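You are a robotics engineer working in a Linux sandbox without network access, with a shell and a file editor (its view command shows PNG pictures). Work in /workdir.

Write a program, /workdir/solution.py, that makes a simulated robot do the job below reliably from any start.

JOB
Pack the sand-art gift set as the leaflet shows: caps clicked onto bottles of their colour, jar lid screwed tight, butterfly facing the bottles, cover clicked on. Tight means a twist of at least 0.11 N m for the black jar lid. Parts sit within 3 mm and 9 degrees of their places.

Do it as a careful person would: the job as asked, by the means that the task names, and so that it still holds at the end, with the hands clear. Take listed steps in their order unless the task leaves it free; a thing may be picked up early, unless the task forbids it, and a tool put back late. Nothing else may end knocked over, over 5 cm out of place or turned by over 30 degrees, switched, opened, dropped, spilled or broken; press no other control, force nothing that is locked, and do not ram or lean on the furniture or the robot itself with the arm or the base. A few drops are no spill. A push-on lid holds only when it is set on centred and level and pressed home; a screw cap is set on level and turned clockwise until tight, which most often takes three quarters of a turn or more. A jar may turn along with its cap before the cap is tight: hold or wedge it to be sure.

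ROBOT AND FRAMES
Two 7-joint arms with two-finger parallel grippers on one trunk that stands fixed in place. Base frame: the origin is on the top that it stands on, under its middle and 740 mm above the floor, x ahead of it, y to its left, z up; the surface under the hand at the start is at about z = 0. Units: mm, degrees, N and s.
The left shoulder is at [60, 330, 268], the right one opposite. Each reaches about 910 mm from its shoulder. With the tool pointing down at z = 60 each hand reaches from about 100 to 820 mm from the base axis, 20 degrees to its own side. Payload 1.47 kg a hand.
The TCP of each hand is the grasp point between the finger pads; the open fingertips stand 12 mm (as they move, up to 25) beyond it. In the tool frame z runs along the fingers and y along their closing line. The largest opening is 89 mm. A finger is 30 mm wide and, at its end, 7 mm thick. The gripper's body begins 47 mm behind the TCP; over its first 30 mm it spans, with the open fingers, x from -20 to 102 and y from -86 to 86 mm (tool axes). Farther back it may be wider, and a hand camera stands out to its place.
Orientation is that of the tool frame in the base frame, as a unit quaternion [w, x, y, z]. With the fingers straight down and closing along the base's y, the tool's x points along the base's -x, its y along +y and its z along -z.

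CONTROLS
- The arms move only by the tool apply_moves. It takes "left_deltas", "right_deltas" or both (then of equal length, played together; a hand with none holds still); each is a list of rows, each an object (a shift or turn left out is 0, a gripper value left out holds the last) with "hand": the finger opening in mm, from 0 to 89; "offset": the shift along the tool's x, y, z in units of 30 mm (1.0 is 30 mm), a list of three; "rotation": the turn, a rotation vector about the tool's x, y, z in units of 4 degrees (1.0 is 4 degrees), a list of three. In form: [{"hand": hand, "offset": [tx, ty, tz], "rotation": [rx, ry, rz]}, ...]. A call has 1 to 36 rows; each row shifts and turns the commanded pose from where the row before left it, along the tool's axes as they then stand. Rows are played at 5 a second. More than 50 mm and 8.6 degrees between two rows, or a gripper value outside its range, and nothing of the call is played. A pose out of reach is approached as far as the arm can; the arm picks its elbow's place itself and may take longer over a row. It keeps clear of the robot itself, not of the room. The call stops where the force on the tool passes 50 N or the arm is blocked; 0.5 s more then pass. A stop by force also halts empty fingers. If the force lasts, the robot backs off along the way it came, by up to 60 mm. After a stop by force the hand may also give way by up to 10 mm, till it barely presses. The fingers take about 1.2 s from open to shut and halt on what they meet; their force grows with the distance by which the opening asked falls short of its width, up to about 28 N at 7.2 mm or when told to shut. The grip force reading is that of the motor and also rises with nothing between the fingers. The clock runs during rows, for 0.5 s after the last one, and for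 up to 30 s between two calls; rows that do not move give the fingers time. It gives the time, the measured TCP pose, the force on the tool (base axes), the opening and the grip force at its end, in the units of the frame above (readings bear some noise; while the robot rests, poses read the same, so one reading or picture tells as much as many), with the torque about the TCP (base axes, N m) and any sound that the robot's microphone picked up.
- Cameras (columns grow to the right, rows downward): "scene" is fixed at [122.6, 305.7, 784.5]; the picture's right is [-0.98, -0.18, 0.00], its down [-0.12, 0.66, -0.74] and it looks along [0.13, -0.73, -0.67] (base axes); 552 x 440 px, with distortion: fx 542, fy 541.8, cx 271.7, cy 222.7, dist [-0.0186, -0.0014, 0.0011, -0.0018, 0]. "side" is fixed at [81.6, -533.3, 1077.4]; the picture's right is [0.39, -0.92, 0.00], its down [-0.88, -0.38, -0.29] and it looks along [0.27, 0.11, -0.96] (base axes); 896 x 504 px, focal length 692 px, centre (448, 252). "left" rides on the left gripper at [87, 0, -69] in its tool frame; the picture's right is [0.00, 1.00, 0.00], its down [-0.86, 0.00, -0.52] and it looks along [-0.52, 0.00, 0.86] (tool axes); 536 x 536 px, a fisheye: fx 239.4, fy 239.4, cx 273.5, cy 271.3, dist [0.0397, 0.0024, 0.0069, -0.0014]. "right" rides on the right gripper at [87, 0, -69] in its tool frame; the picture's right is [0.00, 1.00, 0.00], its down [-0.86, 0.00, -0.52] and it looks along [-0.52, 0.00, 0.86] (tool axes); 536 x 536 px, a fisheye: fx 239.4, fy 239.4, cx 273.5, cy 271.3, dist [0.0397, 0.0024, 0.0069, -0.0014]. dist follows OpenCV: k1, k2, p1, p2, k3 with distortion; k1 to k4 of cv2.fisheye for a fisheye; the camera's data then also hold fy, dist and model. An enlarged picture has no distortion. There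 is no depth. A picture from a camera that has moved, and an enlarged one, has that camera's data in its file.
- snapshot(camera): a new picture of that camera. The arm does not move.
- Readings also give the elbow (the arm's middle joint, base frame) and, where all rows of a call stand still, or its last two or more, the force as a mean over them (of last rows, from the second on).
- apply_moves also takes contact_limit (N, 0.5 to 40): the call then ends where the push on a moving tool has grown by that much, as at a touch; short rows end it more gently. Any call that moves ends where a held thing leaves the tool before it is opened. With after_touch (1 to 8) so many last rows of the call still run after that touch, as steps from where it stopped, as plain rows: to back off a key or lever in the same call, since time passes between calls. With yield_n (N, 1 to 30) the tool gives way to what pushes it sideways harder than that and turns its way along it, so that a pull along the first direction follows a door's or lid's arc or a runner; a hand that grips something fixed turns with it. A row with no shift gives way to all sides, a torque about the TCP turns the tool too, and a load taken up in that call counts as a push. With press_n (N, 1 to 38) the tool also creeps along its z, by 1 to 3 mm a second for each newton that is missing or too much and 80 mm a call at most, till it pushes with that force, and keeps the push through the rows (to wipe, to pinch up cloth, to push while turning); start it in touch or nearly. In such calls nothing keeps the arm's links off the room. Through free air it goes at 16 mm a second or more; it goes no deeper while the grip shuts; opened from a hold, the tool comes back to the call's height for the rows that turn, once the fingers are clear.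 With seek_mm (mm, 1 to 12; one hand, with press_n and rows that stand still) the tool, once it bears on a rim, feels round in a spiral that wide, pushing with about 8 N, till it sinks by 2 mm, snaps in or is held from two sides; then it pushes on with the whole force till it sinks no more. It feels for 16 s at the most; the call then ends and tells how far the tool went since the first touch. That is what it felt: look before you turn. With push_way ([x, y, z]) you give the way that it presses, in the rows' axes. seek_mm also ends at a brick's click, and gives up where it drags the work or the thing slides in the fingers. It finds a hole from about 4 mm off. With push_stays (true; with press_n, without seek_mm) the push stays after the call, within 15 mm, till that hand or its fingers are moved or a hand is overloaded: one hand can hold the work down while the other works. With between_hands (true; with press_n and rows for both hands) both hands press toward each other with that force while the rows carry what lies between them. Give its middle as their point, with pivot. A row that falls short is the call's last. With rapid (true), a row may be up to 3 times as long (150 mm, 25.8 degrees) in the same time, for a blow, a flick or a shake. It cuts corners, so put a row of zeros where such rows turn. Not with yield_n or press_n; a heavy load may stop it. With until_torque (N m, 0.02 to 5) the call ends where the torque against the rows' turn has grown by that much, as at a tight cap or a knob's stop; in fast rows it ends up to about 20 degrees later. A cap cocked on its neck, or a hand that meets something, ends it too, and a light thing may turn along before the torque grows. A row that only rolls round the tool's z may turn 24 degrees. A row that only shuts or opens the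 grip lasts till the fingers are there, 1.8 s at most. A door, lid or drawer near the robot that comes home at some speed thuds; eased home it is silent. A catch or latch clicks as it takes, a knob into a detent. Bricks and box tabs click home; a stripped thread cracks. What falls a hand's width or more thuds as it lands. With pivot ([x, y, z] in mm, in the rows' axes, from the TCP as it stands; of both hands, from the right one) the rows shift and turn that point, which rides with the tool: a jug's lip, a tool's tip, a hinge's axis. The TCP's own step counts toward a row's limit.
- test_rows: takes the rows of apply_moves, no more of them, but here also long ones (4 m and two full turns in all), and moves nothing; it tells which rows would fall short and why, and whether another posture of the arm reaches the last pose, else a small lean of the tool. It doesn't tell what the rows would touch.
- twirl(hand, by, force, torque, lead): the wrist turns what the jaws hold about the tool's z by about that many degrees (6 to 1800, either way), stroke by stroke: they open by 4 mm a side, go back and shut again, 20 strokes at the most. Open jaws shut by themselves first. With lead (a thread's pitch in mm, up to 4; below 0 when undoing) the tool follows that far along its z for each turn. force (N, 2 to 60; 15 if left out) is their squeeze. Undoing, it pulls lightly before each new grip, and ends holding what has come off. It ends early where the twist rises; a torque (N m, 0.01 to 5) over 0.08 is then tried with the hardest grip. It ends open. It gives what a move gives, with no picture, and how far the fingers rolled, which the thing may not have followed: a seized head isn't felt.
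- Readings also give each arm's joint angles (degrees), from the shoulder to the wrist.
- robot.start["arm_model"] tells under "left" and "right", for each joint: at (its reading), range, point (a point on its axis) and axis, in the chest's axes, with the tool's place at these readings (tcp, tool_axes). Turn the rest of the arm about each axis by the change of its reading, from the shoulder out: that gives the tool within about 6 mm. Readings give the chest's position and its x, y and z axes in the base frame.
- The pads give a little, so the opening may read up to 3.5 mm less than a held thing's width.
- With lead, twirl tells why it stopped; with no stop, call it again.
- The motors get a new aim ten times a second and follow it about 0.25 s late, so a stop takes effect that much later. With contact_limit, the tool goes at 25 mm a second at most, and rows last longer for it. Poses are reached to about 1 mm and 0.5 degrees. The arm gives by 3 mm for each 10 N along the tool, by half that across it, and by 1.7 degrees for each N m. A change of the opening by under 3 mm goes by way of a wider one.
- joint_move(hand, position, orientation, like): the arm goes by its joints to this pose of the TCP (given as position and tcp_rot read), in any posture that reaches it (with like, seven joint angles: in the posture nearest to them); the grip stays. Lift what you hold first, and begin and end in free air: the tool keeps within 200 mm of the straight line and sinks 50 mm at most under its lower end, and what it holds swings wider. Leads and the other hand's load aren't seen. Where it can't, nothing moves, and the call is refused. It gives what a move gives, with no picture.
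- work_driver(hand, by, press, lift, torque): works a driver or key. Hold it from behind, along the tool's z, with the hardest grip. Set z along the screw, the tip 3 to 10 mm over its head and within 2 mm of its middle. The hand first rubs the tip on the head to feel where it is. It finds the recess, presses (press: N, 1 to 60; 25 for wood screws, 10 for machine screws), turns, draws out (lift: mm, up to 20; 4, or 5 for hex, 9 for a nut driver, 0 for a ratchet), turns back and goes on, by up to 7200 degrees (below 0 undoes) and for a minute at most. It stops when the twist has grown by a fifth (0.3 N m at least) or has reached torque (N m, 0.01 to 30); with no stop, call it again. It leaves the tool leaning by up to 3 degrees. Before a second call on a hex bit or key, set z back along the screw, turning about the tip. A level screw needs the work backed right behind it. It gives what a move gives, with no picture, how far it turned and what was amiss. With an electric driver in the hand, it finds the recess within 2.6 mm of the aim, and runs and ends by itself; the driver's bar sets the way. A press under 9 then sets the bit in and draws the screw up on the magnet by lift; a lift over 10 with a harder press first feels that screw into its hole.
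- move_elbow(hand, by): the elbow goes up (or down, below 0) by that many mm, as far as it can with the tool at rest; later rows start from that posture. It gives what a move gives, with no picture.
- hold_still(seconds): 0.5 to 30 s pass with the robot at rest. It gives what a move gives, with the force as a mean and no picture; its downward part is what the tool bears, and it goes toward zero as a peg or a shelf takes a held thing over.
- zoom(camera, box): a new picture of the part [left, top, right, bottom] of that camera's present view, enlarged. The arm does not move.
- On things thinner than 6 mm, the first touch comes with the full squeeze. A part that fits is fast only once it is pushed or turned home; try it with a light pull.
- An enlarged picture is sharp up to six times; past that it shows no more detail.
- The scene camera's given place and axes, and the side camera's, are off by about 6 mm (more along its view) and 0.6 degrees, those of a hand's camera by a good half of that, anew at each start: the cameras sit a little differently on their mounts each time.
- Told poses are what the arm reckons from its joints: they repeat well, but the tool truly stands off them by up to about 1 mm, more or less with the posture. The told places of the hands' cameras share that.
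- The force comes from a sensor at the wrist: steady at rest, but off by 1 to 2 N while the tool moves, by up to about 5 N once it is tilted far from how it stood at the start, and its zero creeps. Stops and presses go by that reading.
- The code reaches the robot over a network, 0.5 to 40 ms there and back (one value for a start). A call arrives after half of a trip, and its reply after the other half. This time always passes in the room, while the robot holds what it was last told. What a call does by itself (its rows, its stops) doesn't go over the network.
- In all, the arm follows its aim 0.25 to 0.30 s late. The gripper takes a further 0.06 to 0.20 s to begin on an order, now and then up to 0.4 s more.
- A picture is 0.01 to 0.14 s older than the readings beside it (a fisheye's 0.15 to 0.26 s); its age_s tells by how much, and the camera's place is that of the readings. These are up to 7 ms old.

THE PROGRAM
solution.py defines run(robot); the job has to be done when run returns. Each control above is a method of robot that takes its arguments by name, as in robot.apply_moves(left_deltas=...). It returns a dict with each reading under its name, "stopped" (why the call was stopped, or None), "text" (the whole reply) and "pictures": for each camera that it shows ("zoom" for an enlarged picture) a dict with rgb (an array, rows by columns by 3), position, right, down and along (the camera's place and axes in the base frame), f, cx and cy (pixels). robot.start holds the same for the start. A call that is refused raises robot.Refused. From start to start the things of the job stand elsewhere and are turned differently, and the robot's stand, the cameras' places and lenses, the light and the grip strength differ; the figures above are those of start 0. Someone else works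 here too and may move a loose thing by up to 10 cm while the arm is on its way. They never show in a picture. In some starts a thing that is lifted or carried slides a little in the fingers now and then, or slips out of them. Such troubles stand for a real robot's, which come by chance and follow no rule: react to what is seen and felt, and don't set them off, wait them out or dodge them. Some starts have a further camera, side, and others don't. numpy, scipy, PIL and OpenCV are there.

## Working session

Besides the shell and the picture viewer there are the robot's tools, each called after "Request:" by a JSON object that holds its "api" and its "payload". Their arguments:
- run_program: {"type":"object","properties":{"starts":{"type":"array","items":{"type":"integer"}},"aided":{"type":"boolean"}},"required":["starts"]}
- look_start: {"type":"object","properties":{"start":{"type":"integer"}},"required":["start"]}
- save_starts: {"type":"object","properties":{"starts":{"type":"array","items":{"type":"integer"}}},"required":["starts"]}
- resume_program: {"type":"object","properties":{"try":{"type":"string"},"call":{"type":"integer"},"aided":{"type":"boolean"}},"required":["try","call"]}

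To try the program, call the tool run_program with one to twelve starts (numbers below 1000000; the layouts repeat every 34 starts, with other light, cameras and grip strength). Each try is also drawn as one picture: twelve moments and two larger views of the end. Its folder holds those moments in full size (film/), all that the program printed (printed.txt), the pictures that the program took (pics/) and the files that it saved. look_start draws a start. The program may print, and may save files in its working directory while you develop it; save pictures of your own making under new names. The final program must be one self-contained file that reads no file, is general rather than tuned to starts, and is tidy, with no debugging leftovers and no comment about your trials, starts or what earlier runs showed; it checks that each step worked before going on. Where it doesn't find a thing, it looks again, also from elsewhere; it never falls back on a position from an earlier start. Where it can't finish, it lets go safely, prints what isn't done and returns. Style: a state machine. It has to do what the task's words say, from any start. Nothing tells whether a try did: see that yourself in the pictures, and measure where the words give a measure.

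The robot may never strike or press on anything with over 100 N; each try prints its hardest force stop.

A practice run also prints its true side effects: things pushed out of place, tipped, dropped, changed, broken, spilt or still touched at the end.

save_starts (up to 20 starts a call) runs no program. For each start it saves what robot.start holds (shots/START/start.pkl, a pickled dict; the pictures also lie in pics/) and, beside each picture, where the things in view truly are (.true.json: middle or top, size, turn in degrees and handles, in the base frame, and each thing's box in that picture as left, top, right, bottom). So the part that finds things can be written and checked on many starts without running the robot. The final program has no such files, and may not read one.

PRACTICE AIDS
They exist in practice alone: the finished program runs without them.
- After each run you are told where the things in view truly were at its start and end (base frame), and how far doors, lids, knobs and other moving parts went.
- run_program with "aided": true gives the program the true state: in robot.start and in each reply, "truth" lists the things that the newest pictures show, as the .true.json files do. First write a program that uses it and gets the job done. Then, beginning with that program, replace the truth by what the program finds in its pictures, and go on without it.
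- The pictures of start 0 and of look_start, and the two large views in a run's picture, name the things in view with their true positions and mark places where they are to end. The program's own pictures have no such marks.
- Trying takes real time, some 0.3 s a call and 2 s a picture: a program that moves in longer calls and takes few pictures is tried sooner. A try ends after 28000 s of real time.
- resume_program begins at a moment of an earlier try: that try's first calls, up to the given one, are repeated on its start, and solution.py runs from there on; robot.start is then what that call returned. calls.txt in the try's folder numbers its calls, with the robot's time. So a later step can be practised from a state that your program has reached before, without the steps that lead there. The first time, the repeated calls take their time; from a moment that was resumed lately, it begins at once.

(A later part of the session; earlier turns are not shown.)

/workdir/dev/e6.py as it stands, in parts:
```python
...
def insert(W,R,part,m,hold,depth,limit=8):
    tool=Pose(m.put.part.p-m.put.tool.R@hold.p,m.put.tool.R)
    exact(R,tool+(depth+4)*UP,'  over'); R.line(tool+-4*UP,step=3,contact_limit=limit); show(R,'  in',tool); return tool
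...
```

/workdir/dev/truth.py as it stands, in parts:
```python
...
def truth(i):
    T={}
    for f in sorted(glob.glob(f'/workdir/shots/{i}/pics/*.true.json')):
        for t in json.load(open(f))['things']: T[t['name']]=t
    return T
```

```bash
cd /workdir && cat src/60_planner.py src/65_world.py dev/common.py dev/e6.py dev/e7.py dev/lib.py dev/p2.py dev/fake.py dev/build.py dev/truth.py
```

```text
# ---------------------------------------------------------------- choosing how to take and put a part

SPARE_OPENING = 10.0
GROUND_GAP, SIDE_GAP = 1.2, 2.5
Station = namedtuple("Station", "part tool lift posture cost")  # the posture is that of the lifted tool
Move = namedtuple("Move", "hold take put cost")


def load_balls(shape, hold):
    balls = shape.balls()
    return np.column_stack([hold.at(balls[:, :3]), balls[:, 3]])


class Site:
    """The poses in which a part may be taken or put, and what each would cost with a given hold."""

    def __init__(self, arm, shape, poses, grounds, solids, costs=0.0):
        self.arm, self.shape, self.poses, self.grounds, self.solids = arm, shape, poses, grounds, solids
        self.p, self.R = np.array([o.p for o in poses]), np.array([o.R for o in poses])
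        self.costs, self.reach_costs = costs, {}

    def hand_costs(self, hold):
        """The cost of each pose for the hand alone; infinite where it has no room."""
        balls = hand_sweep(hold.width)
        points, radii = hold.pose.local(balls[:, :3]), balls[:, 3]
        lowest = self.p[:, 2] + np.min(points @ self.R[:, 2].T - radii[:, None], 0)
        tilt = np.degrees(np.arccos(np.clip(-self.R[:, 2] @ hold.pose.R[2], -1, 1)))
        costs, open_ = np.full(len(self.p), np.inf), (lowest > GROUND_GAP) & (tilt < 72)
        if open_.any():
            centres = self.p[open_, None] + points @ self.R[open_].transpose(0, 2, 1)
            below, beside = clearance(centres, radii, self.grounds), clearance(centres, radii, self.solids)
            cost = (3 * np.maximum(3 - below, 0) + 3 * np.maximum(8 - beside, 0)
                    + 0.3 * tilt[open_] + 0.004 * tilt[open_] ** 2)
            costs[open_] = np.where((below > GROUND_GAP) & (beside > SIDE_GAP), cost, np.inf)
        return costs + self.costs

    def station(self, hold, i):
        """Where the arm stands to take or put the part in pose i."""
        tool = self.poses[i] @ hold.pose.inverse()
        solids = self.grounds + self.solids
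        loaded = Space(self.arm.side, solids, hold.width + SPARE_OPENING, load_balls(self.shape, hold.pose))
        bare = Space(self.arm.side, solids + self.shape.solids(self.poses[i]), hold.width + SPARE_OPENING)
        lifts = np.arange(40.0, 165.0, 10.0)
        raised = [tool + lift * UP for lift in lifts]
        gaps = np.minimum(np.minimum(loaded.hand_gap(raised), bare.hand_gap(raised)), TRAVEL_MARGIN + 2)
        lift = lifts[np.argmax(gaps > gaps.max() - 1)]
        posture, cost = bare.best_posture(tool + lift * UP, READY[self.arm.side], [tool + lift / 2 * UP, tool])
        return Station(self.poses[i], tool, lift, posture, cost)

    def cheapest(self, hold, costs, bound):
        """The cost and the number of the best pose, the arm's posture counted in."""
        best = (bound, None)
        for i in np.argsort(costs)[:24]:
            if costs[i] >= best[0]:
                break
            key = (i, *np.round(hold.pose.R.ravel(), 2), *np.round(hold.pose.p / 20))
            if key not in self.reach_costs:
                self.reach_costs[key] = self.station(hold, i).cost
            best = min(best, (costs[i] + self.reach_costs[key], i), key=lambda pair: pair[0])
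        return best


READY = {side: np.array([0, -20, 0, 140, 0, 70, 0]) for side in SHOULDERS}


@lru_cache(maxsize=None)
def hand_sweep(width):
    """Balls that cover the hand both open for a part of this width and shut on it."""
    return np.unique(np.vstack([hand_balls(width), hand_balls(width + SPARE_OPENING)]), axis=0)


def best_move(holds, source, target):
    """The best way to take a part at one site and put it at another; None if there is none."""
    options = []
    for hold in holds:
        if len(options) > 60 and hold.cost > min(option[0] for option in options):
            break
        take = source.hand_costs(hold)
        if np.isfinite(take).any():
            put = target.hand_costs(hold)
            if np.isfinite(put).any():
                options.append((hold.cost + take.min() + put.min(), hold, take, put))
    best = Move(None, None, None, np.inf)
    for least, hold, take, put in sorted(options, key=lambda option: option[0]):
        if least + 25 > best.cost:
            break
        take_cost, i = source.cheapest(hold, take, best.cost - hold.cost - put.min())
        put_cost, j = (np.inf, None) if i is None else target.cheapest(hold, put, best.cost - hold.cost - take_cost)
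        if j is not None:
            stations = source.station(hold, i), target.station(hold, j)
            if all(station.posture is not None for station in stations):
                best = Move(hold, *stations, hold.cost + take_cost + put_cost)
    return best if best.hold else None


def upright_frame(axis):
    """The frame along this axis whose y is level."""
    return spin(2, np.degrees(np.arctan2(axis[1], axis[0]))) @ spin(1, angle_between(axis, UP))


def spun(shape, pose):
    """The poses that look the same as this one."""
    return [pose @ Pose((0, 0, 0), spin(2, angle)) for angle in shape.spins]


def resting(shape, spot, R):
    """The pose in which the shape, so turned, touches the ground with its middle over the spot."""
    drop = np.min(shape.rims() @ R[2])
    return Pose(spot - (R @ shape.middle) * [1, 1, 0] - drop * UP, R)


def free_spots(room, solids, near, count=8):
    """Roomy places on the mat or the table, and a cost for each."""
    grid = room.tray.at(level_grid((-300, -270), (70, 340), 0, 15)).reshape(-1, 3)
    around = grid[:, None] + 34 * heading(np.arange(0, 360, 45))
    grid[:, 2] = room.floor(grid)
    level = np.ptp(room.floor(around), axis=1) == 0
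    room_left = clearance(grid[:, None] + 10 * UP, np.zeros(1), solids)
    from_arm = np.linalg.norm((grid - SHOULDERS["right"])[:, :2], axis=1)
    cost = (0.8 * np.maximum(75 - room_left, 0) + 0.4 * np.maximum(230 - from_arm, 0)
            + 0.02 * np.linalg.norm(grid - near, axis=1))
    cost[~level | (room_left < 38)] = np.inf
    spots = []
    while len(spots) < count and np.isfinite(cost).any():
        spots.append((grid[np.argmin(cost)], cost.min()))
        cost[np.linalg.norm(grid - spots[-1][0], axis=1) < 45] = np.inf
    return spots
# ---------------------------------------------------------------- what is known of the parts


class Part:
    """A piece of the set. Its seat is a pose in the tray's frame, or in that of the part it goes on."""

    def __init__(self, name, shape, paint, seat, host=None):
        self.name, self.shape, self.paint, self.seat, self.host = name, shape, paint, Pose(seat), host
        self.pose = None

    def solids(self):
        return [] if self.pose is None else self.shape.solids(self.pose)


def gift_set():
    """The parts in the leaflet's order."""
    def well(name, z=WELL_FLOOR):
        return (*WELLS[name][:2], z)

    bottles = [Part(f"{colour} bottle", BOTTLE, colour, well(colour)) for colour in COLOURS]
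    caps = [Part(f"{host.paint} cap", CAP, host.paint, (0, 0, 44), host) for host in bottles]
    jar = Part("jar", JAR, "gold", well("jar"))
    return [*bottles, *caps, jar, Part("lid", LID, "black", (0, 0, 34), jar),
            Part("funnel", FUNNEL, "orange", well("funnel", TRAY_TOP - 12)),
            Part("tube", TUBE, "sticks", well("tube")), Part("brush", BRUSH, "teal", well("brush"))]


class World:
    """The room, the parts and the arms, and the moves that are possible among them."""

    def __init__(self, room, parts, arms):
        self.room, self.parts, self.arms = room, parts, arms

    def obstacles(self, arm, *ignored):
        other, = (a for a in self.arms if a is not arm)
        parts = [solid for part in self.parts if part not in ignored for solid in part.solids()]
        return self.room.furniture + parts + other.solids()

    def space(self, arm, width, carried=None, hold=None):
        load = load_balls(carried.shape, hold) if carried else ()
        return Space(arm.side, self.room.grounds + self.obstacles(arm, carried), width, load)

    def seat(self, part):
        frame = self.room.tray if part.host is None else Pose(part.host.pose.p, self.room.tray.R)
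        return frame @ part.seat

    def source(self, arm, part):
        return Site(arm, part.shape, spun(part.shape, part.pose), self.room.grounds, self.obstacles(arm, part))

    def direct_move(self, arm, part, source):
        """A move straight to the part's seat."""
        grounds = self.room.grounds + (part.host.solids() if part.host else [])
        target = Site(arm, part.shape, spun(part.shape, self.seat(part)), grounds,
                      self.obstacles(arm, part, part.host))
        return best_move([hold for hold in part.shape.holds if part.shape.fit_to_seat(hold)], source, target)

    def staging_move(self, arm, part, source, tilt):
        """A move that leaves the part at this tilt in a roomy place."""
        solids = self.obstacles(arm, part)
        turns = [spin(2, yaw) @ spin(1, side * tilt) for yaw in range(0, 360, 30) for side in {1, -1 if tilt else 1}]
        spots = free_spots(self.room, solids, part.pose.p)
        if not spots:
            return None
        poses = [resting(part.shape, spot, R) for spot, _ in spots for R in turns]
        costs = np.repeat([cost for _, cost in spots], len(turns))
        return best_move(part.shape.holds, source, Site(arm, part.shape, poses, self.room.grounds, solids, costs))

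    def staging_tilts(self, part):
        """The tilts at which the part would be better off, the best first."""
        shape = part.shape
        lower = [tilt for tilt in shape.rests[1:] if tilt < part.pose.tilt + 15]
        return [0] + [shape.lean] * (shape.lean > 0) + lower

    def viewpoint(self, arm, target, eyes, costs):
        """The best posture in which the arm's camera looks at the target from one of the eyes."""
        space, rolls = self.space(arm, arm.width), np.arange(0, 360, 20)
        tools = [tool_for_view(eye, target, roll) for eye in eyes for roll in rolls]
        costs = np.repeat(costs, len(rolls)) + 0.5 * angle_between([tool.axis for tool in tools], -UP)
        costs[space.hand_gap(tools) < TRAVEL_MARGIN + 2] = np.inf
        best, least = None, np.inf
        for i in np.argsort(costs):
            if costs[i] + 8 >= least:
                break
            posture, cost = space.best_posture(tools[i], arm.q)
            if cost + costs[i] < least:
                best, least = posture, cost + costs[i]
        if best is None:
            raise Trouble("no place to look from")
        return best

    def look_from(self, arm, target, eyes, costs):
        arm.travel(self.viewpoint(arm, target, eyes, costs), self.space(arm, arm.width))
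        arm.rest()


def tool_for_view(eye, target, roll):
    """The tool's pose in which the camera sees the target from the eye, a little above the fingers."""
    along = unit(target - eye)
    down = unit(heading(roll) - along * (heading(roll) @ along))
    return Pose(eye, np.column_stack([np.cross(down, along), down, along]) @ spin(0, -15)) @ CAMERA_MOUNT.inverse()
import pickle
np.set_printoptions(precision=2,suppress=True,linewidth=200)
SAVED=[]
SURVEY=[((-60,-200,310),(0,-220,0)),((110,-255,300),(170,-270,0)),((-40,0,330),(0,0,0)),((-60,210,330),(-20,240,0)),((-170,290,310),(-230,300,0)),((-140,60,310),(-220,40,0)),((-140,-190,310),(-230,-200,0))]
def key(n):
    w=n.split(); return w[0]+' '+w[-1] if w[-1] in('bottle','cap') else 'card' if 'card' in n else w[-1]
class Spy:
    def __init__(s,robot): s.robot=robot; s.truth={}; s.tag=''; s.note(robot.start)
    def note(s,r):
        for t in r.get('truth') or []: s.truth[key(t['name'])]=t
        if 'right_position' in r: s.last=r
    def __getattr__(s,n):
        a=getattr(s.robot,n)
        if n in('start','Refused'): return a
        def f(**k):
            r=a(**k); s.note(r)
            if n in('zoom','snapshot'):
                c=k['camera']; SAVED.append(dict(tag=s.tag,pic=list(r['pictures'].values())[0],p=s.last[c+'_position'],width=s.last[c+'_gripper_width'],truth=r.get('truth')))
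            return r
        return f
def show(a,tag,ref=None):
    r=a.robot.last; extra={k:v for k,v in r.items() if not(k.startswith(('left_','right_','chest')) or k in('text','pictures','truth','time_s','stopped') or k.startswith(('head','right j','left j','stopped'))) and v is not None}
    if r.get('stopped'): extra['stop']=r['stopped'][:70]
    ref=a.aim if ref is None else ref
    print(tag,'d',a.pose.p-ref.p,turn_of(a.pose.R@ref.R.T),'F',a.force,'T',a.torque,'w',a.width,'g',a.squeeze,extra or '')
def prepare(robot):
    L,R=Arm(robot,'left'),Arm(robot,'right')
    m,tray=max((spot_tray(a.first_view) for a in(L,R)),key=lambda x:x[0])
    W=World(Room(tray),gift_set(),[L,R])
    tall=Solid(tray,(-330,-340,0),(200,400,125)); W.room.furniture.append(tall)
    L.travel(np.array([-45,-10,0,110,0,80,-135.]),W.space(L,89)); R.grip(0)
    views=[];tv=[]
    for k,(eye,tg) in enumerate(SURVEY):
        sh=np.array([(dx,dy,0) for dx in(0,40) for dy in(0,40)])
        W.look_from(R,tray.at(tg),tray.at(eye+sh),np.linalg.norm(sh,axis=1)); robot.tag='survey'; views.append(R.snapshot())
        if k in(0,2,3,5): robot.tag='tray'; tv.append(R.zoom(tray.at((0,0,34)),110))
    W.room.furniture.remove(tall); W.room.furniture.append(Solid(tray,(-330,-340,0),(200,400,100)))
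    W.room.furniture.append(Solid(tray,(-100,140,0),(110,360,115)))
    for az in(120,240):
        W.look_from(R,tray.at((0,0,34)),[tray.at([0,0,220]+heading(az)*70)],[0]); tv.append(R.zoom(tray.at((0,0,34)),115))
    R.mount_error,tray,share=calibrate(tv,spot_tray(tv[-1])[1])
    print('cal',R.mount_error,tray.p,turn_of(tray.R),share)
    for v in views: v.pose=camera_on(v.tool,R.mount_error)
    W.room=Room(tray)
    return W,L,R,views

def restore(robot,path):
    e,tp,tR,poses,p,R_=pickle.load(open(path,'rb'))
    st=pickle.load(open('/workdir/shots/2/start.pkl','rb')); robot.start['pictures']=st['pictures']
    L,R=Arm(robot,'left'),Arm(robot,'right'); R.mount_error=e; tray=Pose(tp,tR)
    W=World(Room(tray),gift_set(),[L,R])
    for q in W.parts: q.pose=Pose(*poses[q.name])
    return W,L,R,Pose(p,R_)
BRUSH.band=(2,70); BRUSH.r[3:6]=6.4
def vertical(shape,tipz):
    w=2*shape.radius_at(np.mean(shape.band)); return [Hold(Pose((0,0,tipz+fingertip(w)),DOWN).inverse(),w,0)]
def exact(R,goal,tag=None):
    R.line(goal)
    if tag: show(R,tag)
    err=goal.p-R.pose.p
    if np.linalg.norm(err)>.25:
        R.line(Pose(R.aim.p+err,R.aim.R)); R.aim=goal
        if tag: show(R,tag+' again')
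def inhand(R,part,hold):
    R.rest(); R.robot.tag='hand '+part.name; v=R.zoom((R.pose@hold).at(part.shape.middle),part.shape.height/2+16)
    mid=part.shape.middle
    f=lambda x:Pose(hold.at(mid)+x[:3],turn([x[3],x[4],0])@hold.R)@Pose(-mid)
    x,share=fit_edges([v],part.shape,lambda x,v:v.tool@f(x),[4,.3,4,.5,4]); print('  inhand',x,round(share,2)); return f(x)
def pick(W,R,part,tipz):
    robot=R.robot; sh=part.shape; holds=vertical(sh,tipz)
    g=W.room.grounds+(part.host.solids() if part.host else [])
    m=best_move(holds,W.source(R,part),Site(R,sh,spun(sh,W.seat(part)),g,W.obstacles(R,part,part.host)))
    if not m: print(part.name,'no plan'); return
    R.grip(m.hold.width+10); R.travel(m.take.posture,W.space(R,R.width)); show(R,part.name+' arrived'); R.rest(); robot.tag='pre '+part.name
    v=R.zoom(part.pose.at(sh.middle),sh.height/2+20)
    x,share=fit_edges([v],sh,lambda x,v:part.pose+x,[5,5,.2],solids=W.obstacles(R,part)); print('  fit',x,round(share,2))
    tool=m.take.tool+x*[1,1,0]
    exact(R,tool+30*UP,'  above'); R.line(tool,contact_limit=8); show(R,'  down'); R.grip(0); show(R,'  grip')
    R.line(tool+m.take.lift*UP); show(R,'  lift')
    hold=inhand(R,part,m.hold.pose)
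    R.travel(m.put.posture,W.space(R,R.width,part,hold)); hold=inhand(R,part,hold)
    return m,hold
def insert(W,R,part,m,hold,depth,limit=8):
    tool=Pose(m.put.part.p-m.put.tool.R@hold.p,m.put.tool.R)
    exact(R,tool+(depth+4)*UP,'  over'); R.line(tool+-4*UP,step=3,contact_limit=limit); show(R,'  in',tool); return tool
def leave(W,R,part,m,tool):
    R.grip(m.hold.width+10); show(R,'  open',tool); R.line(tool+m.put.lift*UP); R.rest(); R.robot.tag='after '+part.name
    part.pose=m.put.part; sh=part.shape; v=R.zoom(part.pose.at(sh.middle),sh.height/2+20)
    x,share=fit_edges([v],sh,lambda x,v:part.pose+x,[3,3,3],solids=W.obstacles(R,part)); t=R.robot.truth[part.name]
    print('  seat fit',x,round(share,2),'truth',np.array(t['centre'])-part.pose.at(sh.middle),t['tilt'],t['foot_top_z'])
def run(robot):
    robot=Spy(robot)
    try:
        W,L,R,views=prepare(robot); tray=W.room.tray
        W.room.furniture+=[Solid(tray,(-151,198,0),(-139,317,89)),Solid(tray,(-69,143,0),(80,352,92)),Solid(tray,(-3,217,0),(14,278,112))]
        P={p.name:p for p in W.parts}
        for p in W.parts:
            c=np.array(robot.truth[p.name]['centre'],float); p.pose=Pose([*c[:2],W.room.floor(c)])
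        for n,tipz,depth in(('red bottle',22,16),('yellow bottle',22,16),('red cap',3,9),('yellow cap',3,9),('jar',20,16),('funnel',28,12),('tube',40,16),('brush',40,16)):
            part=P[n]; r=pick(W,R,part,tipz)
            if not r: continue
            m,hold=r; tool=insert(W,R,part,m,hold,depth)
            if 'cap' in n:
                for f in(10,15,20,30):
                    R.play([{}]*4,press_n=f); show(R,f'  press {f}',tool)
                R.aim=R.pose
            leave(W,R,part,m,tool)
        part=P['lid']; m,hold=pick(W,R,part,2); tool=insert(W,R,part,m,hold,10,5)
        W.arms=None; pickle.dump((R.mount_error,tray.p,tray.R,{p.name:(p.pose.p,p.pose.R) for p in W.parts},tool.p,tool.R),open('state.pkl','wb'))
    finally:
        pickle.dump(dict(shots=SAVED),open('saved.pkl','wb'))
def run(robot):
    robot=Spy(robot); W,L,R,tool=restore(robot,'/workdir/runs/014_start2/state.pkl'); ref=R.pose
    def st(tag):
        show(R,tag,ref); R.zoom(R.pose.p,40); print('     ',[(n,robot.truth[n]['yaw'],robot.truth[n]['tilt'],robot.truth[n]['foot_top_z']) for n in('jar','lid')])
    st('begin')
    for k in range(4):
        R.play([{'rotation':[0,0,3]}]*5,press_n=8,until_torque=.2); st('turn')
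    print(R.text)
    R.grip(49); R.play([{'rotation':[0,0,-6]}]*15); R.grip(0); st('regrip')
    for k in range(5):
        R.play([{'rotation':[0,0,3]}]*5,press_n=8 if k<3 else 25,until_torque=.2); st('turn')
    print(R.text)
import sys,pickle; sys.path.insert(0,'/workdir/dev')
from sol import *
from montage import mont
np.set_printoptions(precision=2,suppress=True,linewidth=160)
def load(run):
    D=pickle.load(open(f'/workdir/runs/{run}/saved.pkl','rb'))
    for s in D['shots']:
        s['v']=View(s['pic'],s['p'],s['width'],np.zeros(6)); s['T']={t['name']:t for t in (s['truth'] or [])}
    vs=[s['v'] for s in D['shots'] if s['tag']=='tray']; e,tray,_=calibrate(vs,spot_tray(vs[0])[1])
    e,tray,_=calibrate(vs+[s['v'] for s in D['shots'] if s['tag']=='survey' and s['v'].bend is not None],tray)
    for s in D['shots']: s['v'].pose=camera_on(s['v'].tool,e)
    D['e'],D['pose']=e,tray
    return D
def shape_of(n):
    c=n.split()[0]
    return BOTTLE if 'bottle' in n else CAP if 'cap' in n else LID if 'lid' in n else JAR if 'jar' in n else FUNNEL if 'funnel' in n else TUBE if 'tube' in n else BRUSH
def draw(v,shape,pose,im=None,solids=(),r=16):
    im=v.rgb[:,:,::-1].astype(np.uint8).copy() if im is None else im
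    pts=pose.at(shape.edges(pose.local(v.pose.p))[0])
    for u in v.project(pts[v.sees(pts,solids)]): cv2.circle(im,tuple((u*16).round().astype(int)),r,(255,255,0),-1,cv2.LINE_AA,4)
    return im
def plane(v,o,ex,ey,u0,u1,v0,v1,res,step=5,gain=1.):
    U,V=np.meshgrid(np.arange(u0,u1,1/res),np.arange(v1,v0,-1/res))
    im=np.clip(v.colours(v.project(o+U[...,None]*ex+V[...,None]*ey))[:,:,::-1]*gain,0,255).astype(np.uint8).copy()
    for u in range(int(np.ceil(u0/step))*step,int(u1),step):
        c=int(round((u-u0)*res))
        if u%(2*step)==0: cv2.putText(im,str(u),(c-8,10),0,.35,(255,255,0),1)
        for w in range(int(np.ceil(v0/step))*step,int(v1),step):
            r=int(round((v1-w)*res)); cv2.drawMarker(im,(c,r),(255,255,0),cv2.MARKER_CROSS,3,1)
    for w in range(int(np.ceil(v0/step))*step,int(v1),step):
        if w%(2*step)==0: cv2.putText(im,str(w),(2,int(round((v1-w)*res))+4),0,.35,(255,255,0),1)
    return im
def save(ims,cols,name='a'): cv2.imwrite(f'/workdir/view/{name}.png',mont(ims,cols))
from lib import *
import time,sol
from truth import truth
from fake import Fake
def key(n):
    w=n.split(); return w[0]+' '+w[-1] if w[-1] in('bottle','cap') else w[-1]
def true_pose(t,shape,tray,rng):
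    c=np.array(t['centre'],float)
    if t['tilt']<3: return Pose([c[0],c[1],12.2 if c[2]-shape.height/2>6 else 0])
    away=0 if c[0]>tray.p[0] else 180
    if t['tilt']==90: yaw=min((t['yaw']+90,t['yaw']-90),key=lambda y:abs((y-away+180)%360-180))
    elif t['tilt']<40: yaw=away
    else: yaw=away+rng.uniform(-60,60)
    R=spin(2,yaw)@spin(1,t['tilt']); P=resting(shape,c*[1,1,0],R); return P
def make(i,rng):
    T=truth(i); c=np.array(T['butterfly card pack']['centre']); tray=Pose([c[0]+145,c[1]-257.5,0]); room=Room(tray)
    room.furniture+=[Solid(tray,(-151,198,0),(-139,317,89))]+([Solid(tray,(-69,143,0),(80,352,92)),Solid(tray,(-3,217,0),(14,278,112))])
    parts=gift_set(); rb=Fake(i,vars(sol)); rb.set('left',np.array([-45,-10,0,110,0,80,-135.])); rb.start=dict(rb.st)
    L,R=Arm(rb,'left'),Arm(rb,'right')
    for n,t in T.items():
        for p in parts:
            if p.name==key(n): p.pose=true_pose(t,p.shape,tray,rng)
    return World(room,parts,[L,R]),L,R,rb
def desc(m):
    return f"cost {m.cost:.0f} hold {m.hold.cost:.0f} w{m.hold.width:.0f} pitch {angle_between(m.hold.pose.axis,-UP):.0f} tilts {angle_between(m.take.tool.axis,-UP):.0f}/{angle_between(m.put.tool.axis,-UP):.0f} reach {m.take.cost:.0f}/{m.put.cost:.0f}"
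if __name__=='__main__':
  for i in map(int,sys.argv[1:]):
    rng=np.random.default_rng(i); W,L,R,rb=make(i,rng); t00=time.time()
    for p in W.parts:
        for k in range(4):
            t0=time.time(); src=W.source(R,p); m=W.direct_move(R,p,src); rel=(p.pose.p-W.room.tray.p).round()
            if m:
                if m.cost>100 or p.pose.tilt>3 or k: print(i,p.name,rel,round(p.pose.tilt),'direct',desc(m),round(time.time()-t0,1))
                if m.cost<150: break
            for tilt in W.staging_tilts(p):
                s=W.staging_move(R,p,src,tilt)
                if s: break
            if not s: print(i,p.name,rel,round(p.pose.tilt),'FAIL',round(time.time()-t0,1)); break
            print(i,p.name,rel,round(p.pose.tilt),'stage',tilt,desc(s),round(time.time()-t0,1))
            p.pose=s.put.part if tilt>45 else Pose([*s.put.part.p[:2],W.room.floor(s.put.part.p)])
            p.pose.R=upright_frame(p.pose.axis)
        p.pose=W.seat(p)
    print(i,'time',round(time.time()-t00),flush=True)
"""kinematic stand-in for dry runs"""
import pickle,numpy as np,sys
sys.path.insert(0,'/workdir/dev')
from truth import truth
class Fake:
    class Refused(Exception): pass
    def __init__(s,i,M):
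        s.M=M; s.start=pickle.load(open(f'/workdir/shots/{i}/start.pkl','rb')); s.start['truth']=list(truth(i).values()); s.st=dict(s.start); s.n=0
    def set(s,side,q):
        P=s.M['tool_pose'](side,q); s.st[side+'_joint angles']=list(q); s.st[side+'_position']=list(P.p); s.st[side+'_tcp_rot']=list(np.roll(s.M['Rotation'].from_matrix(P.R).as_quat(),1))
    def joint_move(s,hand,position,orientation,like): s.n+=1; s.set(hand,like); return dict(s.st)
    def hold_still(s,seconds): return dict(s.st)
    def apply_moves(s,**k):
        for side in('left','right'):
            for r in k.get(side+'_deltas',[]):
                if 'hand' in r: s.st[side+'_gripper_width']=r['hand']
                q=s.st[side+'_joint angles']; P=s.M['tool_pose'](side,q)@s.M['Pose'](np.array(r.get('offset',[0,0,0]))*30,s.M['turn'](np.array(r.get('rotation',[0,0,0]))*4.))
                s.set(side,s.M['follow'](side,q,P,1)[0])
        return dict(s.st)
    def snapshot(s,camera): return dict(s.st,pictures={camera:{}})
    def zoom(s,camera,box): return dict(s.st,pictures={'zoom':{}})
import glob,sys
def source(upto='99'):
    fs=[f for f in sorted(glob.glob('/workdir/src/*.py')) if f.split('/')[-1][:2]<=upto]
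    return '\n\n'.join(open(f).read().rstrip('\n')+'\n' for f in fs)
if __name__=='__main__':
    open('/workdir/dev/sol.py','w').write(source())
    if len(sys.argv)>1:
        s=source()
        for f in sys.argv[1:]:
            if f!='final': s+='\n\n'+open(f).read()
        open('/workdir/solution.py','w').write(s)
import json,glob
def truth(i):
    T={}
    for f in sorted(glob.glob(f'/workdir/shots/{i}/pics/*.true.json')):
        for t in json.load(open(f))['things']: T[t['name']]=t
    return T
```

View /workdir/start0/pics/000_side.png

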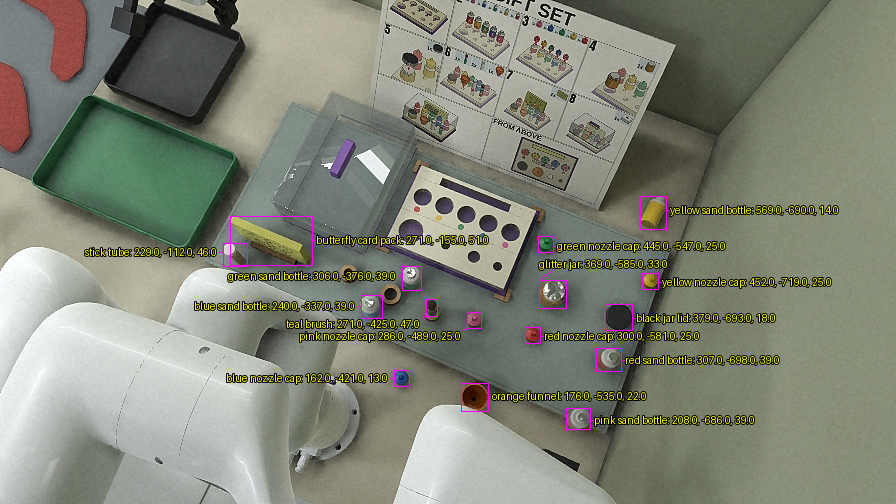

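```bash
cd /workdir && cat runs/014_start2/printed.txt | cut -c1-220 | head -120; ls runs/015_start2 runs/014_start2; tail -30 runs/015_start2/printed.txt | cut -c1-300
```

```text
cal [-4.32  1.13  0.25  0.1  -0.02  0.17] [ 416.64 -312.75   -0.21] [0.   0.   0.03] 0.9800785634118967
red bottle arrived d [-0.3   1.3   0.43] [ 0.2   0.11 -0.1 ] F [-0.1  0.1  0. ] T [-0.03  0.    0.02] w 38.0 g 0.0 {'head pan, tilt': [-24.8, 56.1]}
  fit [0.2  0.3  0.06] 1.0
  above d [ 0.    0.7  -0.17] [ 0.2   0.11 -0.1 ] F [-0.2  0.3  0. ] T [-0.06 -0.01  0.01] w 38.0 g 0.0 {"right joints allow a turn about the tool's z of": [120.0, -310.0], 'head pan, tilt': [-24.8, 56.1]}
  above again d [ 0.6  -0.6  -0.27] [ 0.2   0.11 -0.1 ] F [-0.1  0.4  0.1] T [-0.07 -0.02  0.01] w 38.0 g 0.0 {"right joints allow a turn about the tool's z of": [120.0, -310.0], 'head pan, tilt': [-24.8, 56.1]}
  down d [-0.2  -0.5   0.43] [ 0.26  0.02 -0.1 ] F [-0.3  0.3  0. ] T [-0.06 -0.04  0.  ] w 38.0 g 0.0 {"right joints allow a turn about the tool's z of": [120.0, -310.0], 'head pan, tilt': [-24.8, 56.1]}
  grip d [-0.2  -0.5   0.33] [ 0.2   0.11 -0.1 ] F [-0.1  0.2  0.2] T [-0.06 -0.01  0.01] w 28.1 g 27.4 {"right joints allow a turn about the tool's z of": [120.0, -310.0], 'head pan, tilt': [-24.8, 56.1]}
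  lift d [-0.7  -0.3   0.43] [ 0.2   0.11 -0.1 ] F [-0.3  0.3 -0.3] T [-0.06 -0.04  0.  ] w 28.1 g 27.7 {"right joints allow a turn about the tool's z of": [120.0, -310.0], 'head pan, tilt': [-24.8, 56.1]}
  inhand [-0.68 -0.04  0.58  0.14  0.19] 1.0
  inhand [-0.17  0.05  0.29  0.02  0.2 ] 1.0
  over d [-0.16  0.23 -0.14] [-0.11 -0.01  0.03] F [-0.1  0.2 -0.3] T [-0.05  0.    0.01] w 28.1 g 27.7 {"right joints allow a turn about the tool's z of": [170.0, -170.0], 'head pan, tilt': [-24.8, 56.1]}
  over again d [-0.26  0.33  0.16] [-0.11 -0.01  0.03] F [ 0.1  0.1 -0.3] T [-0.03  0.02  0.  ] w 28.1 g 28.2 {"right joints allow a turn about the tool's z of": [170.0, -170.0], 'head pan, tilt': [-24.8, 56.1]}
  in d [ 0.44  0.23 -0.24] [-0.11 -0.01  0.03] F [-0.4  0.2  0.9] T [-0.06 -0.01  0.01] w 28.1 g 27.4 {'stopped': "stopped in row 8 (right hand): the force on the tool changed by as much as was asked; the commanded pose 
  open d [ 0.34  0.23 -0.34] [-0.11 -0.01  0.03] F [-0.1  0.2  0.1] T [-0.04  0.    0.01] w 37.7 g 0.0 {"right joints allow a turn about the tool's z of": [170.0, -170.0], 'head pan, tilt': [-24.8, 56.1]}
  seat fit [0.73 0.23 0.01] 0.96 truth [ 0.4  -0.27  0.71] 0 [18.0, 71.0]
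yellow bottle no plan
red cap no plan
yellow cap no plan
jar arrived d [ 0.7   0.4  -0.38] [-0.1   0.13  0.07] F [-0.1  0.   0. ] T [-0.02 -0.01  0.01] w 47.6 g 0.0 {'head pan, tilt': [-24.8, 56.1]}
  fit [-0.08  0.   -0.01] 0.93
  above d [-0.02  0.6   0.32] [0.01 0.11 0.07] F [-0.1  0.2 -0.1] T [-0.05 -0.01  0.  ] w 47.6 g 0.2 {"right joints allow a turn about the tool's z of": [180.0, -170.0], 'head pan, tilt': [-24.8, 56.1]}
  above again d [ 0.58 -0.7   0.42] [0.01 0.11 0.07] F [-0.1  0.3  0.1] T [-0.07 -0.01  0.  ] w 47.6 g 0.0 {"right joints allow a turn about the tool's z of": [180.0, -170.0], 'head pan, tilt': [-24.8, 56.1]}
  down d [ 0.28 -0.7  -0.08] [0.01 0.11 0.07] F [-0.2  0.2  0.2] T [-0.05 -0.04  0.  ] w 47.6 g 0.2 {"right joints allow a turn about the tool's z of": [220.0, -170.0], 'head pan, tilt': [-24.8, 56.1]}
  grip d [ 0.28 -0.6   0.12] [-0.1   0.13  0.07] F [-0.2  0.3  0.6] T [-0.06 -0.01  0.01] w 37.7 g 28.2 {"right joints allow a turn about the tool's z of": [220.0, -170.0], 'head pan, tilt': [-24.8, 56.1]}
  lift d [-0.02 -0.4   0.12] [0.   0.   0.07] F [-0.1  0.2 -0.4] T [-0.04 -0.02  0.  ] w 37.7 g 27.8 {"right joints allow a turn about the tool's z of": [180.0, -170.0], 'head pan, tilt': [-24.8, 56.1]}
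  inhand [-1.2   0.02  0.57  0.15  1.5 ] 0.99
  inhand [-0.58  0.04  0.91  0.14  0.85] 0.96
  over d [-0.11  0.18 -0.04] [-0.1  -0.13  0.03] F [ 0.   0.  -0.3] T [-0.02  0.    0.  ] w 37.7 g 27.8 {"right joints allow a turn about the tool's z of": [220.0, -180.0], 'head pan, tilt': [-24.8, 56.1]}
  in d [ 0.39  0.88 -1.14] [-0.1  -0.13  0.03] F [-0.4  0.2  0.7] T [-0.04  0.    0.01] w 37.7 g 27.7 {'stopped': "stopped in row 8 (right hand): the force on the tool changed by as much as was asked; the commanded pose 
  open d [ 0.39  0.88 -1.24] [-0.1  -0.13  0.03] F [-0.2  0.2  0. ] T [-0.04 -0.03  0.01] w 48.4 g 0.1 {"right joints allow a turn about the tool's z of": [180.0, -180.0], 'head pan, tilt': [-24.8, 56.1]}
  seat fit [ 0.33  0.33 -0.46] 0.92 truth [0.4  0.77 0.21] 0 [18.0, 61.0]
funnel arrived d [0.4  0.   0.12] [-0.01 -0.11  0.18] F [0.2 0.3 0.1] T [-0.04  0.03  0.01] w 49.6 g 0.0 {'head pan, tilt': [-24.8, 56.1]}
  fit [-0.09 -0.35 -0.08] 1.0
  above d [-0.01 -0.45 -0.68] [-0.01 -0.11  0.07] F [-0.1  0.2  0. ] T [-0.04 -0.01  0.01] w 49.6 g 0.0 {"right joints allow a turn about the tool's z of": [170.0, -220.0], 'head pan, tilt': [-24.8, 56.1]}
  above again d [ 0.29 -0.45  0.52] [-0.03 -0.23  0.07] F [-0.1  0.2  0. ] T [-0.04 -0.01  0.  ] w 49.6 g 0.0 {"right joints allow a turn about the tool's z of": [170.0, -220.0], 'head pan, tilt': [-24.8, 56.1]}
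  down d [-0.11  0.05  0.92] [-0.01 -0.11  0.07] F [-0.1  0.1 -0.2] T [-0.03 -0.02  0.  ] w 49.6 g 0.0 {"right joints allow a turn about the tool's z of": [150.0, -150.0], 'head pan, tilt': [-24.8, 56.1]}
  grip d [-0.11  0.15  0.82] [-0.01 -0.11  0.07] F [0.  0.2 0.3] T [-0.03  0.01  0.01] w 40.0 g 27.5 {"right joints allow a turn about the tool's z of": [150.0, -150.0], 'head pan, tilt': [-24.8, 56.1]}
  lift d [ 0.19 -0.15  1.22] [-0.01 -0.11  0.07] F [-0.1  0.3 -0.3] T [-0.04 -0.01  0.  ] w 40.0 g 27.1 {"right joints allow a turn about the tool's z of": [200.0, -220.0], 'head pan, tilt': [-24.8, 56.1]}
  inhand [-0.86  0.07  1.08 -0.28 -0.69] 0.99
  inhand [-0.08  0.04 -0.06 -0.11 -0.01] 0.99
  over d [-0.34 -0.59 -0.4 ] [ 0.    0.   -0.15] F [-0.1  0.2 -0.1] T [-0.04 -0.02  0.01] w 40.0 g 27.2 {"right joints allow a turn about the tool's z of": [220.0, -190.0], 'head pan, tilt': [-24.8, 56.1]}
  over again d [-0.04  0.21  0.5 ] [ 0.    0.   -0.03] F [-0.2  0.2 -0.1] T [-0.04 -0.03  0.  ] w 40.0 g 27.1 {"right joints allow a turn about the tool's z of": [220.0, -190.0], 'head pan, tilt': [-24.8, 56.1]}
  in d [-0.14  0.41 -2.  ] [ 0.    0.   -0.15] F [-1.1  0.3  0.5] T [-0.05  0.03  0.  ] w 40.0 g 27.2 {'stopped': "stopped in row 7 (right hand): the force on the tool changed by as much as was asked; the commanded pose 
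  open d [ 0.86  0.01 -2.2 ] [ 0.    0.   -0.15] F [0.  0.1 0.1] T [-0.03  0.01  0.  ] w 49.9 g 0.0 {"right joints allow a turn about the tool's z of": [180.0, -190.0], 'head pan, tilt': [-24.8, 56.1]}
  seat fit [ 0.4   0.51 -2.26] 1.0 truth [ 0.36  0.77 -1.79] 0 [20.0, 64.0]
tube arrived d [-0.3  -0.7  -0.19] [-0.21 -0.14 -0.3 ] F [ 0.2  0.2 -0.2] T [-0.03  0.03  0.  ] w 28.1 g 0.0 {'head pan, tilt': [-24.8, 56.1]}
  fit [ 0.07  0.07 -0.05] 0.93
  above d [ 0.23 -0.47 -0.09] [-0.11 -0.01  0.06] F [0.  0.3 0.1] T [-0.06  0.    0.02] w 28.1 g 0.1 {"right joints allow a turn about the tool's z of": [210.0, -230.0], 'head pan, tilt': [-24.8, 56.1]}
  above again d [ 0.13 -0.27 -0.29] [-0.11 -0.01  0.06] F [0.1 0.1 0.2] T [-0.02  0.01  0.01] w 28.1 g 0.0 {"right joints allow a turn about the tool's z of": [210.0, -230.0], 'head pan, tilt': [-24.8, 56.1]}
  down d [-0.17  0.03  0.01] [-0.11 -0.01  0.06] F [ 0.4  0.3 -0.3] T [-0.05  0.05  0.01] w 28.1 g 0.0 {"right joints allow a turn about the tool's z of": [200.0, -230.0], 'head pan, tilt': [-24.8, 56.1]}
  grip d [-0.37 -0.07 -0.39] [-0.11 -0.01  0.06] F [ 0.   0.3 -0.2] T [-0.06  0.01  0.01] w 18.0 g 27.7 {"right joints allow a turn about the tool's z of": [200.0, -230.0], 'head pan, tilt': [-24.8, 56.1]}
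  lift d [-0.27 -0.37  0.11] [-0.11 -0.01  0.17] F [ 0.2  0.1 -0.2] T [-0.03  0.02  0.01] w 18.0 g 27.7 {"right joints allow a turn about the tool's z of": [210.0, -240.0], 'head pan, tilt': [-24.8, 56.1]}
  inhand [-8.67 -0.57  7.1   0.45 -2.13] 0.79
  inhand [-1.23 -0.01  1.04 -0.07  2.56] 0.9
  over d [-0.08 -0.31 -0.23] [ 0.18 -0.14  0.08] F [-0.3  0.2  0.1] T [-0.04 -0.05  0.  ] w 18.0 g 28.0 {"right joints allow a turn about the tool's z of": [150.0, -290.0], 'head pan, tilt': [-24.8, 56.1]}
  over again d [ 0.22  0.79 -0.33] [ 0.02 -0.16  0.08] F [ 0.   0.3 -0.1] T [-0.06 -0.02  0.01] w 18.0 g 28.2 {"right joints allow a turn about the tool's z of": [150.0, -290.0], 'head pan, tilt': [-24.8, 56.1]}
  in d [0.62 0.79 7.67] [ 0.09 -0.07  0.08] F [0.  0.3 0.8] T [-0.07  0.01  0.01] w 17.7 g 27.9 {'stopped': "stopped in row 7 (right hand): the force on the tool changed by as much as was asked; the commanded pose now li
  open d [0.52 0.79 7.57] [ 0.09 -0.07  0.08] F [-0.1  0.1  0. ] T [-0.03 -0.01  0.  ] w 28.1 g 0.0 {"right joints allow a turn about the tool's z of": [150.0, -290.0], 'head pan, tilt': [-24.8, 56.1]}
  seat fit [ 0.68 -0.44  4.82] 0.78 truth [ 2.34 -9.23 16.21] 0 [34.0, 102.0]
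brush arrived d [-0.4   0.   -0.43] [-0.11 -0.11 -0.  ] F [ 0.   0.1 -0.1] T [-0.02 -0.01  0.01] w 22.3 g 0.2 {'head pan, tilt': [-24.8, 56.1]}
  fit [-0.04 -0.23  0.01] 0.94
  above d [ 0.04 -0.37 -0.03] [-0.11  0.   -0.11] F [-0.1  0.3 -0.1] T [-0.05 -0.01  0.01] w 22.3 g 0.0 {"right joints allow a turn about the tool's z of": [200.0, -230.0], 'head pan, tilt': [-24.8, 56.1]}
  above again d [0.24 0.53 0.27] [-0.11 -0.11 -0.11] F [ 0.   0.3 -0.3] T [-0.06 -0.01  0.01] w 22.3 g 0.2 {"right joints allow a turn about the tool's z of": [200.0, -230.0], 'head pan, tilt': [-24.8, 56.1]}
  down d [0.14 0.63 0.17] [-0.11 -0.11 -0.11] F [-0.2  0.2 -0.2] T [-0.05 -0.03  0.01] w 22.3 g 0.0 {"right joints allow a turn about the tool's z of": [150.0, -220.0], 'head pan, tilt': [-24.8, 56.1]}
  grip d [0.04 0.63 0.17] [-0.11 -0.11 -0.11] F [-0.2  0.2 -0.2] T [-0.06 -0.03  0.01] w 15.7 g 27.5 {"right joints allow a turn about the tool's z of": [150.0, -220.0], 'head pan, tilt': [-24.8, 56.1]}
  lift d [-0.36  0.53 -0.13] [-0.11 -0.11 -0.11] F [ 0.   0.3 -0.1] T [-0.06 -0.01 -0.01] w 15.7 g 27.5 {"right joints allow a turn about the tool's z of": [210.0, -240.0], 'head pan, tilt': [-24.8, 56.1]}
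  inhand [-0.22  0.04 -0.76 -0.32 -0.9 ] 0.98
  inhand [ 0.08 -0.01 -0.16 -0.12 -0.06] 0.99
  over d [0.42 0.37 0.2 ] [-0.03 -0.11 -0.16] F [ 0.   0.3 -0.1] T [-0.06  0.    0.01] w 15.7 g 28.0 {"right joints allow a turn about the tool's z of": [200.0, -240.0], 'head pan, tilt': [-24.8, 56.1]}
  over again d [-0.18 -0.63 -0.2 ] [ 0.    0.   -0.05] F [-0.3 -0.1  0. ] T [ 0.   -0.04  0.01] w 15.7 g 27.6 {"right joints allow a turn about the tool's z of": [200.0, -240.0], 'head pan, tilt': [-24.8, 56.1]}
  in d [ 0.22 -0.63  1.1 ] [-0.03 -0.11 -0.16] F [0.1 0.  1. ] T [-0.03 -0.02  0.01] w 15.7 g 27.7 {'stopped': "stopped in row 8 (right hand): the force on the tool changed by as much as was asked; the commanded pose now
  open d [-0.78 -0.33  1.1 ] [ 0.    0.   -0.16] F [ 0.   0.2 -0.1] T [-0.05  0.    0.01] w 22.9 g 0.0 {"right joints allow a turn about the tool's z of": [160.0, -240.0], 'head pan, tilt': [-24.8, 56.1]}
  seat fit [-2.33  0.33 -2.81] 0.9 truth [-0.68 -0.23  0.21] 0 [18.0, 88.0]
lid arrived d [0.3  1.1  0.06] [ 0.11 -0.03  0.09] F [ 0.1  0.2 -0.2] T [-0.04  0.02  0.02] w 50.8 g 0.1 {'head pan, tilt': [-24.8, 56.1]}
  fit [-0.17  0.14 -0.26] 1.0
  above d [0.27 0.76 0.36] [ 0.11 -0.03  0.09] F [ 0.1  0.1 -0.2] T [-0.02  0.01  0.02] w 50.8 g 0.0 {"right joints allow a turn about the tool's z of": [220.0, -170.0], 'head pan, tilt': [-24.8, 56.1]}
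  above again d [-0.83 -0.64 -0.24] [ 0.11 -0.03  0.09] F [0.1 0.  0. ] T [-0.02  0.02  0.01] w 50.8 g 0.1 {"right joints allow a turn about the tool's z of": [220.0, -170.0], 'head pan, tilt': [-24.8, 56.1]}
  down d [-0.43 -0.74 -1.14] [0.14 0.08 0.09] F [ 0.1  0.1 -0.1] T [-0.03  0.02  0.02] w 50.8 g 0.1 {"right joints allow a turn about the tool's z of": [220.0, -210.0], 'head pan, tilt': [-24.8, 56.1]}
  grip d [-0.43 -0.74 -0.24] [0.14 0.08 0.09] F [0.  0.  0.1] T [-0.01  0.01  0.01] w 39.7 g 27.0 {"right joints allow a turn about the tool's z of": [220.0, -210.0], 'head pan, tilt': [-24.8, 56.1]}
  lift d [-0.53 -0.54 -0.14] [ 0.11 -0.03  0.09] F [ 0.  -0.1 -0.3] T [0.01 0.   0.  ] w 39.7 g 27.4 {"right joints allow a turn about the tool's z of": [220.0, -170.0], 'head pan, tilt': [-24.8, 56.1]}
  inhand [-1.04  0.07  0.45  0.04  0.6 ] 1.0
  inhand [-0.08  0.02  0.06  0.01 -0.06] 1.0
  over d [-0.1  -0.05 -0.05] [-0.06 -0.15 -0.  ] F [-0.1  0.1 -0.1] T [-0.03  0.    0.02] w 39.7 g 26.8 {"right joints allow a turn about the tool's z of": [250.0, -150.0], 'head pan, tilt': [-24.8, 56.1]}
  in d [ 0.1  -0.05  3.05] [-0.06 -0.15 -0.  ] F [-0.2  0.1  0.7] T [-0.03  0.01  0.02] w 39.7 g 27.7 {'stopped': "stopped in row 6 (right hand): the force on the tool changed by as much as was asked; the commanded pose 
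runs/014_start2:
calls.txt
film
film.png
pics
printed.txt
saved.pkl
solution.py
state.pkl

runs/015_start2:
calls.txt
film
film.png
pics
printed.txt
solution.py
      [('jar', 138.0, 0, [18.0, 60.0]), ('lid', -170.0, 0, [54.0, 66.0])]
turn d [ 0.9  0.4 -6.4] [-0.04  0.11 -0.11] F [-0.8  0.4  6.3] T [-0.06  0.07  0.03] w 39.7 g 28.2 
      [('jar', 138.0, 0, [18.0, 61.0]), ('lid', 130.0, 0, [53.0, 65.0])]
turn d [ 1.4  0.  -6.6] [ -0.01   0.29 -60.19] F [-1.5 -1.1  7.1] T [-0.12  0.05  0.03] w 39.7 g 28.1 
      [('jar', 137.0, 0, [18.0, 60.0]), ('lid', 70.0, 0, [53.0, 65.0])]
turn d [  1.4  -0.4 -13.7] [   0.08   -0.1  -120.27] F [-7.5 -4.8 22.3] T [-0.08  0.13  0.04] w 39.1 g 28.0 
      [('jar', 136.0, 0, [18.0, 60.0]), ('lid', 5.0, 0, [52.0, 64.0])]
turn d [  0.5  -0.1 -14.4] [   0.5     0.21 -179.74] F [-10.8  -4.   24.9] T [0.   0.11 0.14] w 39.1 g 28.3 
      [('jar', 135.0, 1, [17.0, 60.0]), ('lid', -55.0, 1, [52.0, 64.0])]
time_s: 208.2
left_position: [362.5, 631.0, 335.2]
left_tcp_rot: [-0.001, -0.707, 0.708, -0.001]
left_contact_force: [0.2, 0.4, -0.1]
left_torque: [-0.07, 0.02, 0.01]
left_gripper_width: 88.7
left_grip_force: 0.0
left_joint angles: [-41.6, -10.1, -2.9, 110.1, -0.5, 80.1, -134.5]
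left_elbow: [57.8, 332.0, 566.1]
right_position: [377.7, -242.1, 66.9]
right_tcp_rot: [0.001, -0.386, 0.923, 0.001]
right_contact_force: [-10.8, -4.0, 24.9]
right_torque: [0.0, 0.11, 0.14]
right_gripper_width: 39.1
right_grip_force: 28.3
right_joint angles: [-33.5, -12.8, 51.8, 156.5, 19.0, 33.0, 136.2]
right_elbow: [55.3, -277.0, 561.1]
right joints allow a turn about the tool's z of: [70.0, -320.0]
chest position: [-0.1, 0.0, 268.0]
chest axes: [[1.0, 0.0, 0.0003], [0.0, 1.0, -0.0002], [-0.0003, 0.0002, 1.0]]
head pan, tilt: [-24.8, 56.1]
```

```bash
cd /workdir && cat runs/015_start2/calls.txt | tail -32 | cut -c1-260; python3 - <<'E'
import sys; sys.path.insert(0,'dev')
from truth import truth
for n,t in truth(2).items(): print(n,{k:v for k,v in t.items() if k not in('name','box')})
E
```

```text
155 180.2 s apply_moves
156 181.3 s hold_still
157 181.3 s zoom
158 182.8 s joint_move
159 183.9 s joint_move
160 184.9 s hold_still
161 184.9 s zoom
162 185.9 s apply_moves
163 187.6 s apply_moves
164 187.6 s zoom
165 189.2 s apply_moves
166 189.2 s zoom
167 190.8 s apply_moves
168 190.8 s zoom
169 192.5 s apply_moves
170 192.5 s zoom
171 194.1 s apply_moves
172 194.1 s zoom
173 195.5 s apply_moves
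174 199.1 s apply_moves
175 200.2 s apply_moves
176 200.2 s zoom
177 201.8 s apply_moves
178 201.8 s zoom
179 203.4 s apply_moves
180 203.4 s zoom
181 205.0 s apply_moves
182 205.0 s zoom
183 206.6 s apply_moves
184 206.6 s zoom
185 208.2 s apply_moves
186 208.2 s zoom
red sand bottle {'centre': [533.0, -540.0, 27.0], 'size': [28.0, 28.0, 53.0], 'yaw': 55.0, 'tilt': 0, 'foot_top_z': [0.0, 53.0]}
yellow sand bottle {'centre': [540.0, -632.0, 27.0], 'size': [28.0, 28.0, 53.0], 'yaw': -104.0, 'tilt': 0, 'foot_top_z': [0.0, 53.0]}
green sand bottle {'centre': [162.0, -518.0, 27.0], 'size': [28.0, 28.0, 53.0], 'yaw': -130.0, 'tilt': 0, 'foot_top_z': [0.0, 53.0]}
blue sand bottle {'centre': [310.0, -477.0, 39.0], 'size': [28.0, 28.0, 53.0], 'yaw': -160.0, 'tilt': 0, 'foot_top_z': [12.0, 65.0]}
pink sand bottle {'centre': [190.0, -587.0, 27.0], 'size': [28.0, 28.0, 53.0], 'yaw': -46.0, 'tilt': 0, 'foot_top_z': [0.0, 53.0]}
glitter jar {'centre': [475.0, -476.0, 33.0], 'size': [38.0, 38.0, 42.0], 'yaw': 113.0, 'tilt': 0, 'foot_top_z': [12.0, 55.0]}
orange funnel {'centre': [221.0, -410.0, 34.0], 'size': [40.0, 40.0, 44.0], 'yaw': 15.0, 'tilt': 0, 'foot_top_z': [12.0, 56.0]}
stick tube {'centre': [300.0, -209.0, 46.0], 'size': [18.0, 18.0, 68.0], 'yaw': -156.0, 'tilt': 0, 'foot_top_z': [12.0, 80.0]}
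teal brush {'centre': [271.0, -325.0, 47.0], 'size': [16.0, 16.0, 70.0], 'yaw': -90.0, 'tilt': 0, 'foot_top_z': [12.0, 82.0]}
butterfly card pack {'centre': [271.0, -55.0, 51.0], 'size': [118.0, 12.0, 77.0], 'yaw': -90.0, 'tilt': 0, 'foot_top_z': [12.0, 89.0]}
red nozzle cap {'centre': [477.0, -623.0, 25.0], 'size': [22.0, 22.0, 25.0], 'yaw': 78.0, 'tilt': 0, 'foot_top_z': [12.0, 37.0]}
yellow nozzle cap {'centre': [278.0, -425.0, 25.0], 'size': [22.0, 22.0, 25.0], 'yaw': 112.0, 'tilt': 0, 'foot_top_z': [12.0, 37.0]}
green nozzle cap {'centre': [295.0, -373.0, 25.0], 'size': [22.0, 22.0, 25.0], 'yaw': 4.0, 'tilt': 0, 'foot_top_z': [12.0, 37.0]}
blue nozzle cap {'centre': [402.0, -498.0, 25.0], 'size': [22.0, 22.0, 25.0], 'yaw': -166.0, 'tilt': 0, 'foot_top_z': [12.0, 37.0]}
pink nozzle cap {'centre': [225.0, -298.0, 25.0], 'size': [22.0, 22.0, 25.0], 'yaw': -87.0, 'tilt': 0, 'foot_top_z': [12.0, 37.0]}
black jar lid {'centre': [422.0, -575.0, 18.0], 'size': [40.0, 40.0, 12.0], 'yaw': 56.0, 'tilt': 0, 'foot_top_z': [12.0, 24.0]}
```

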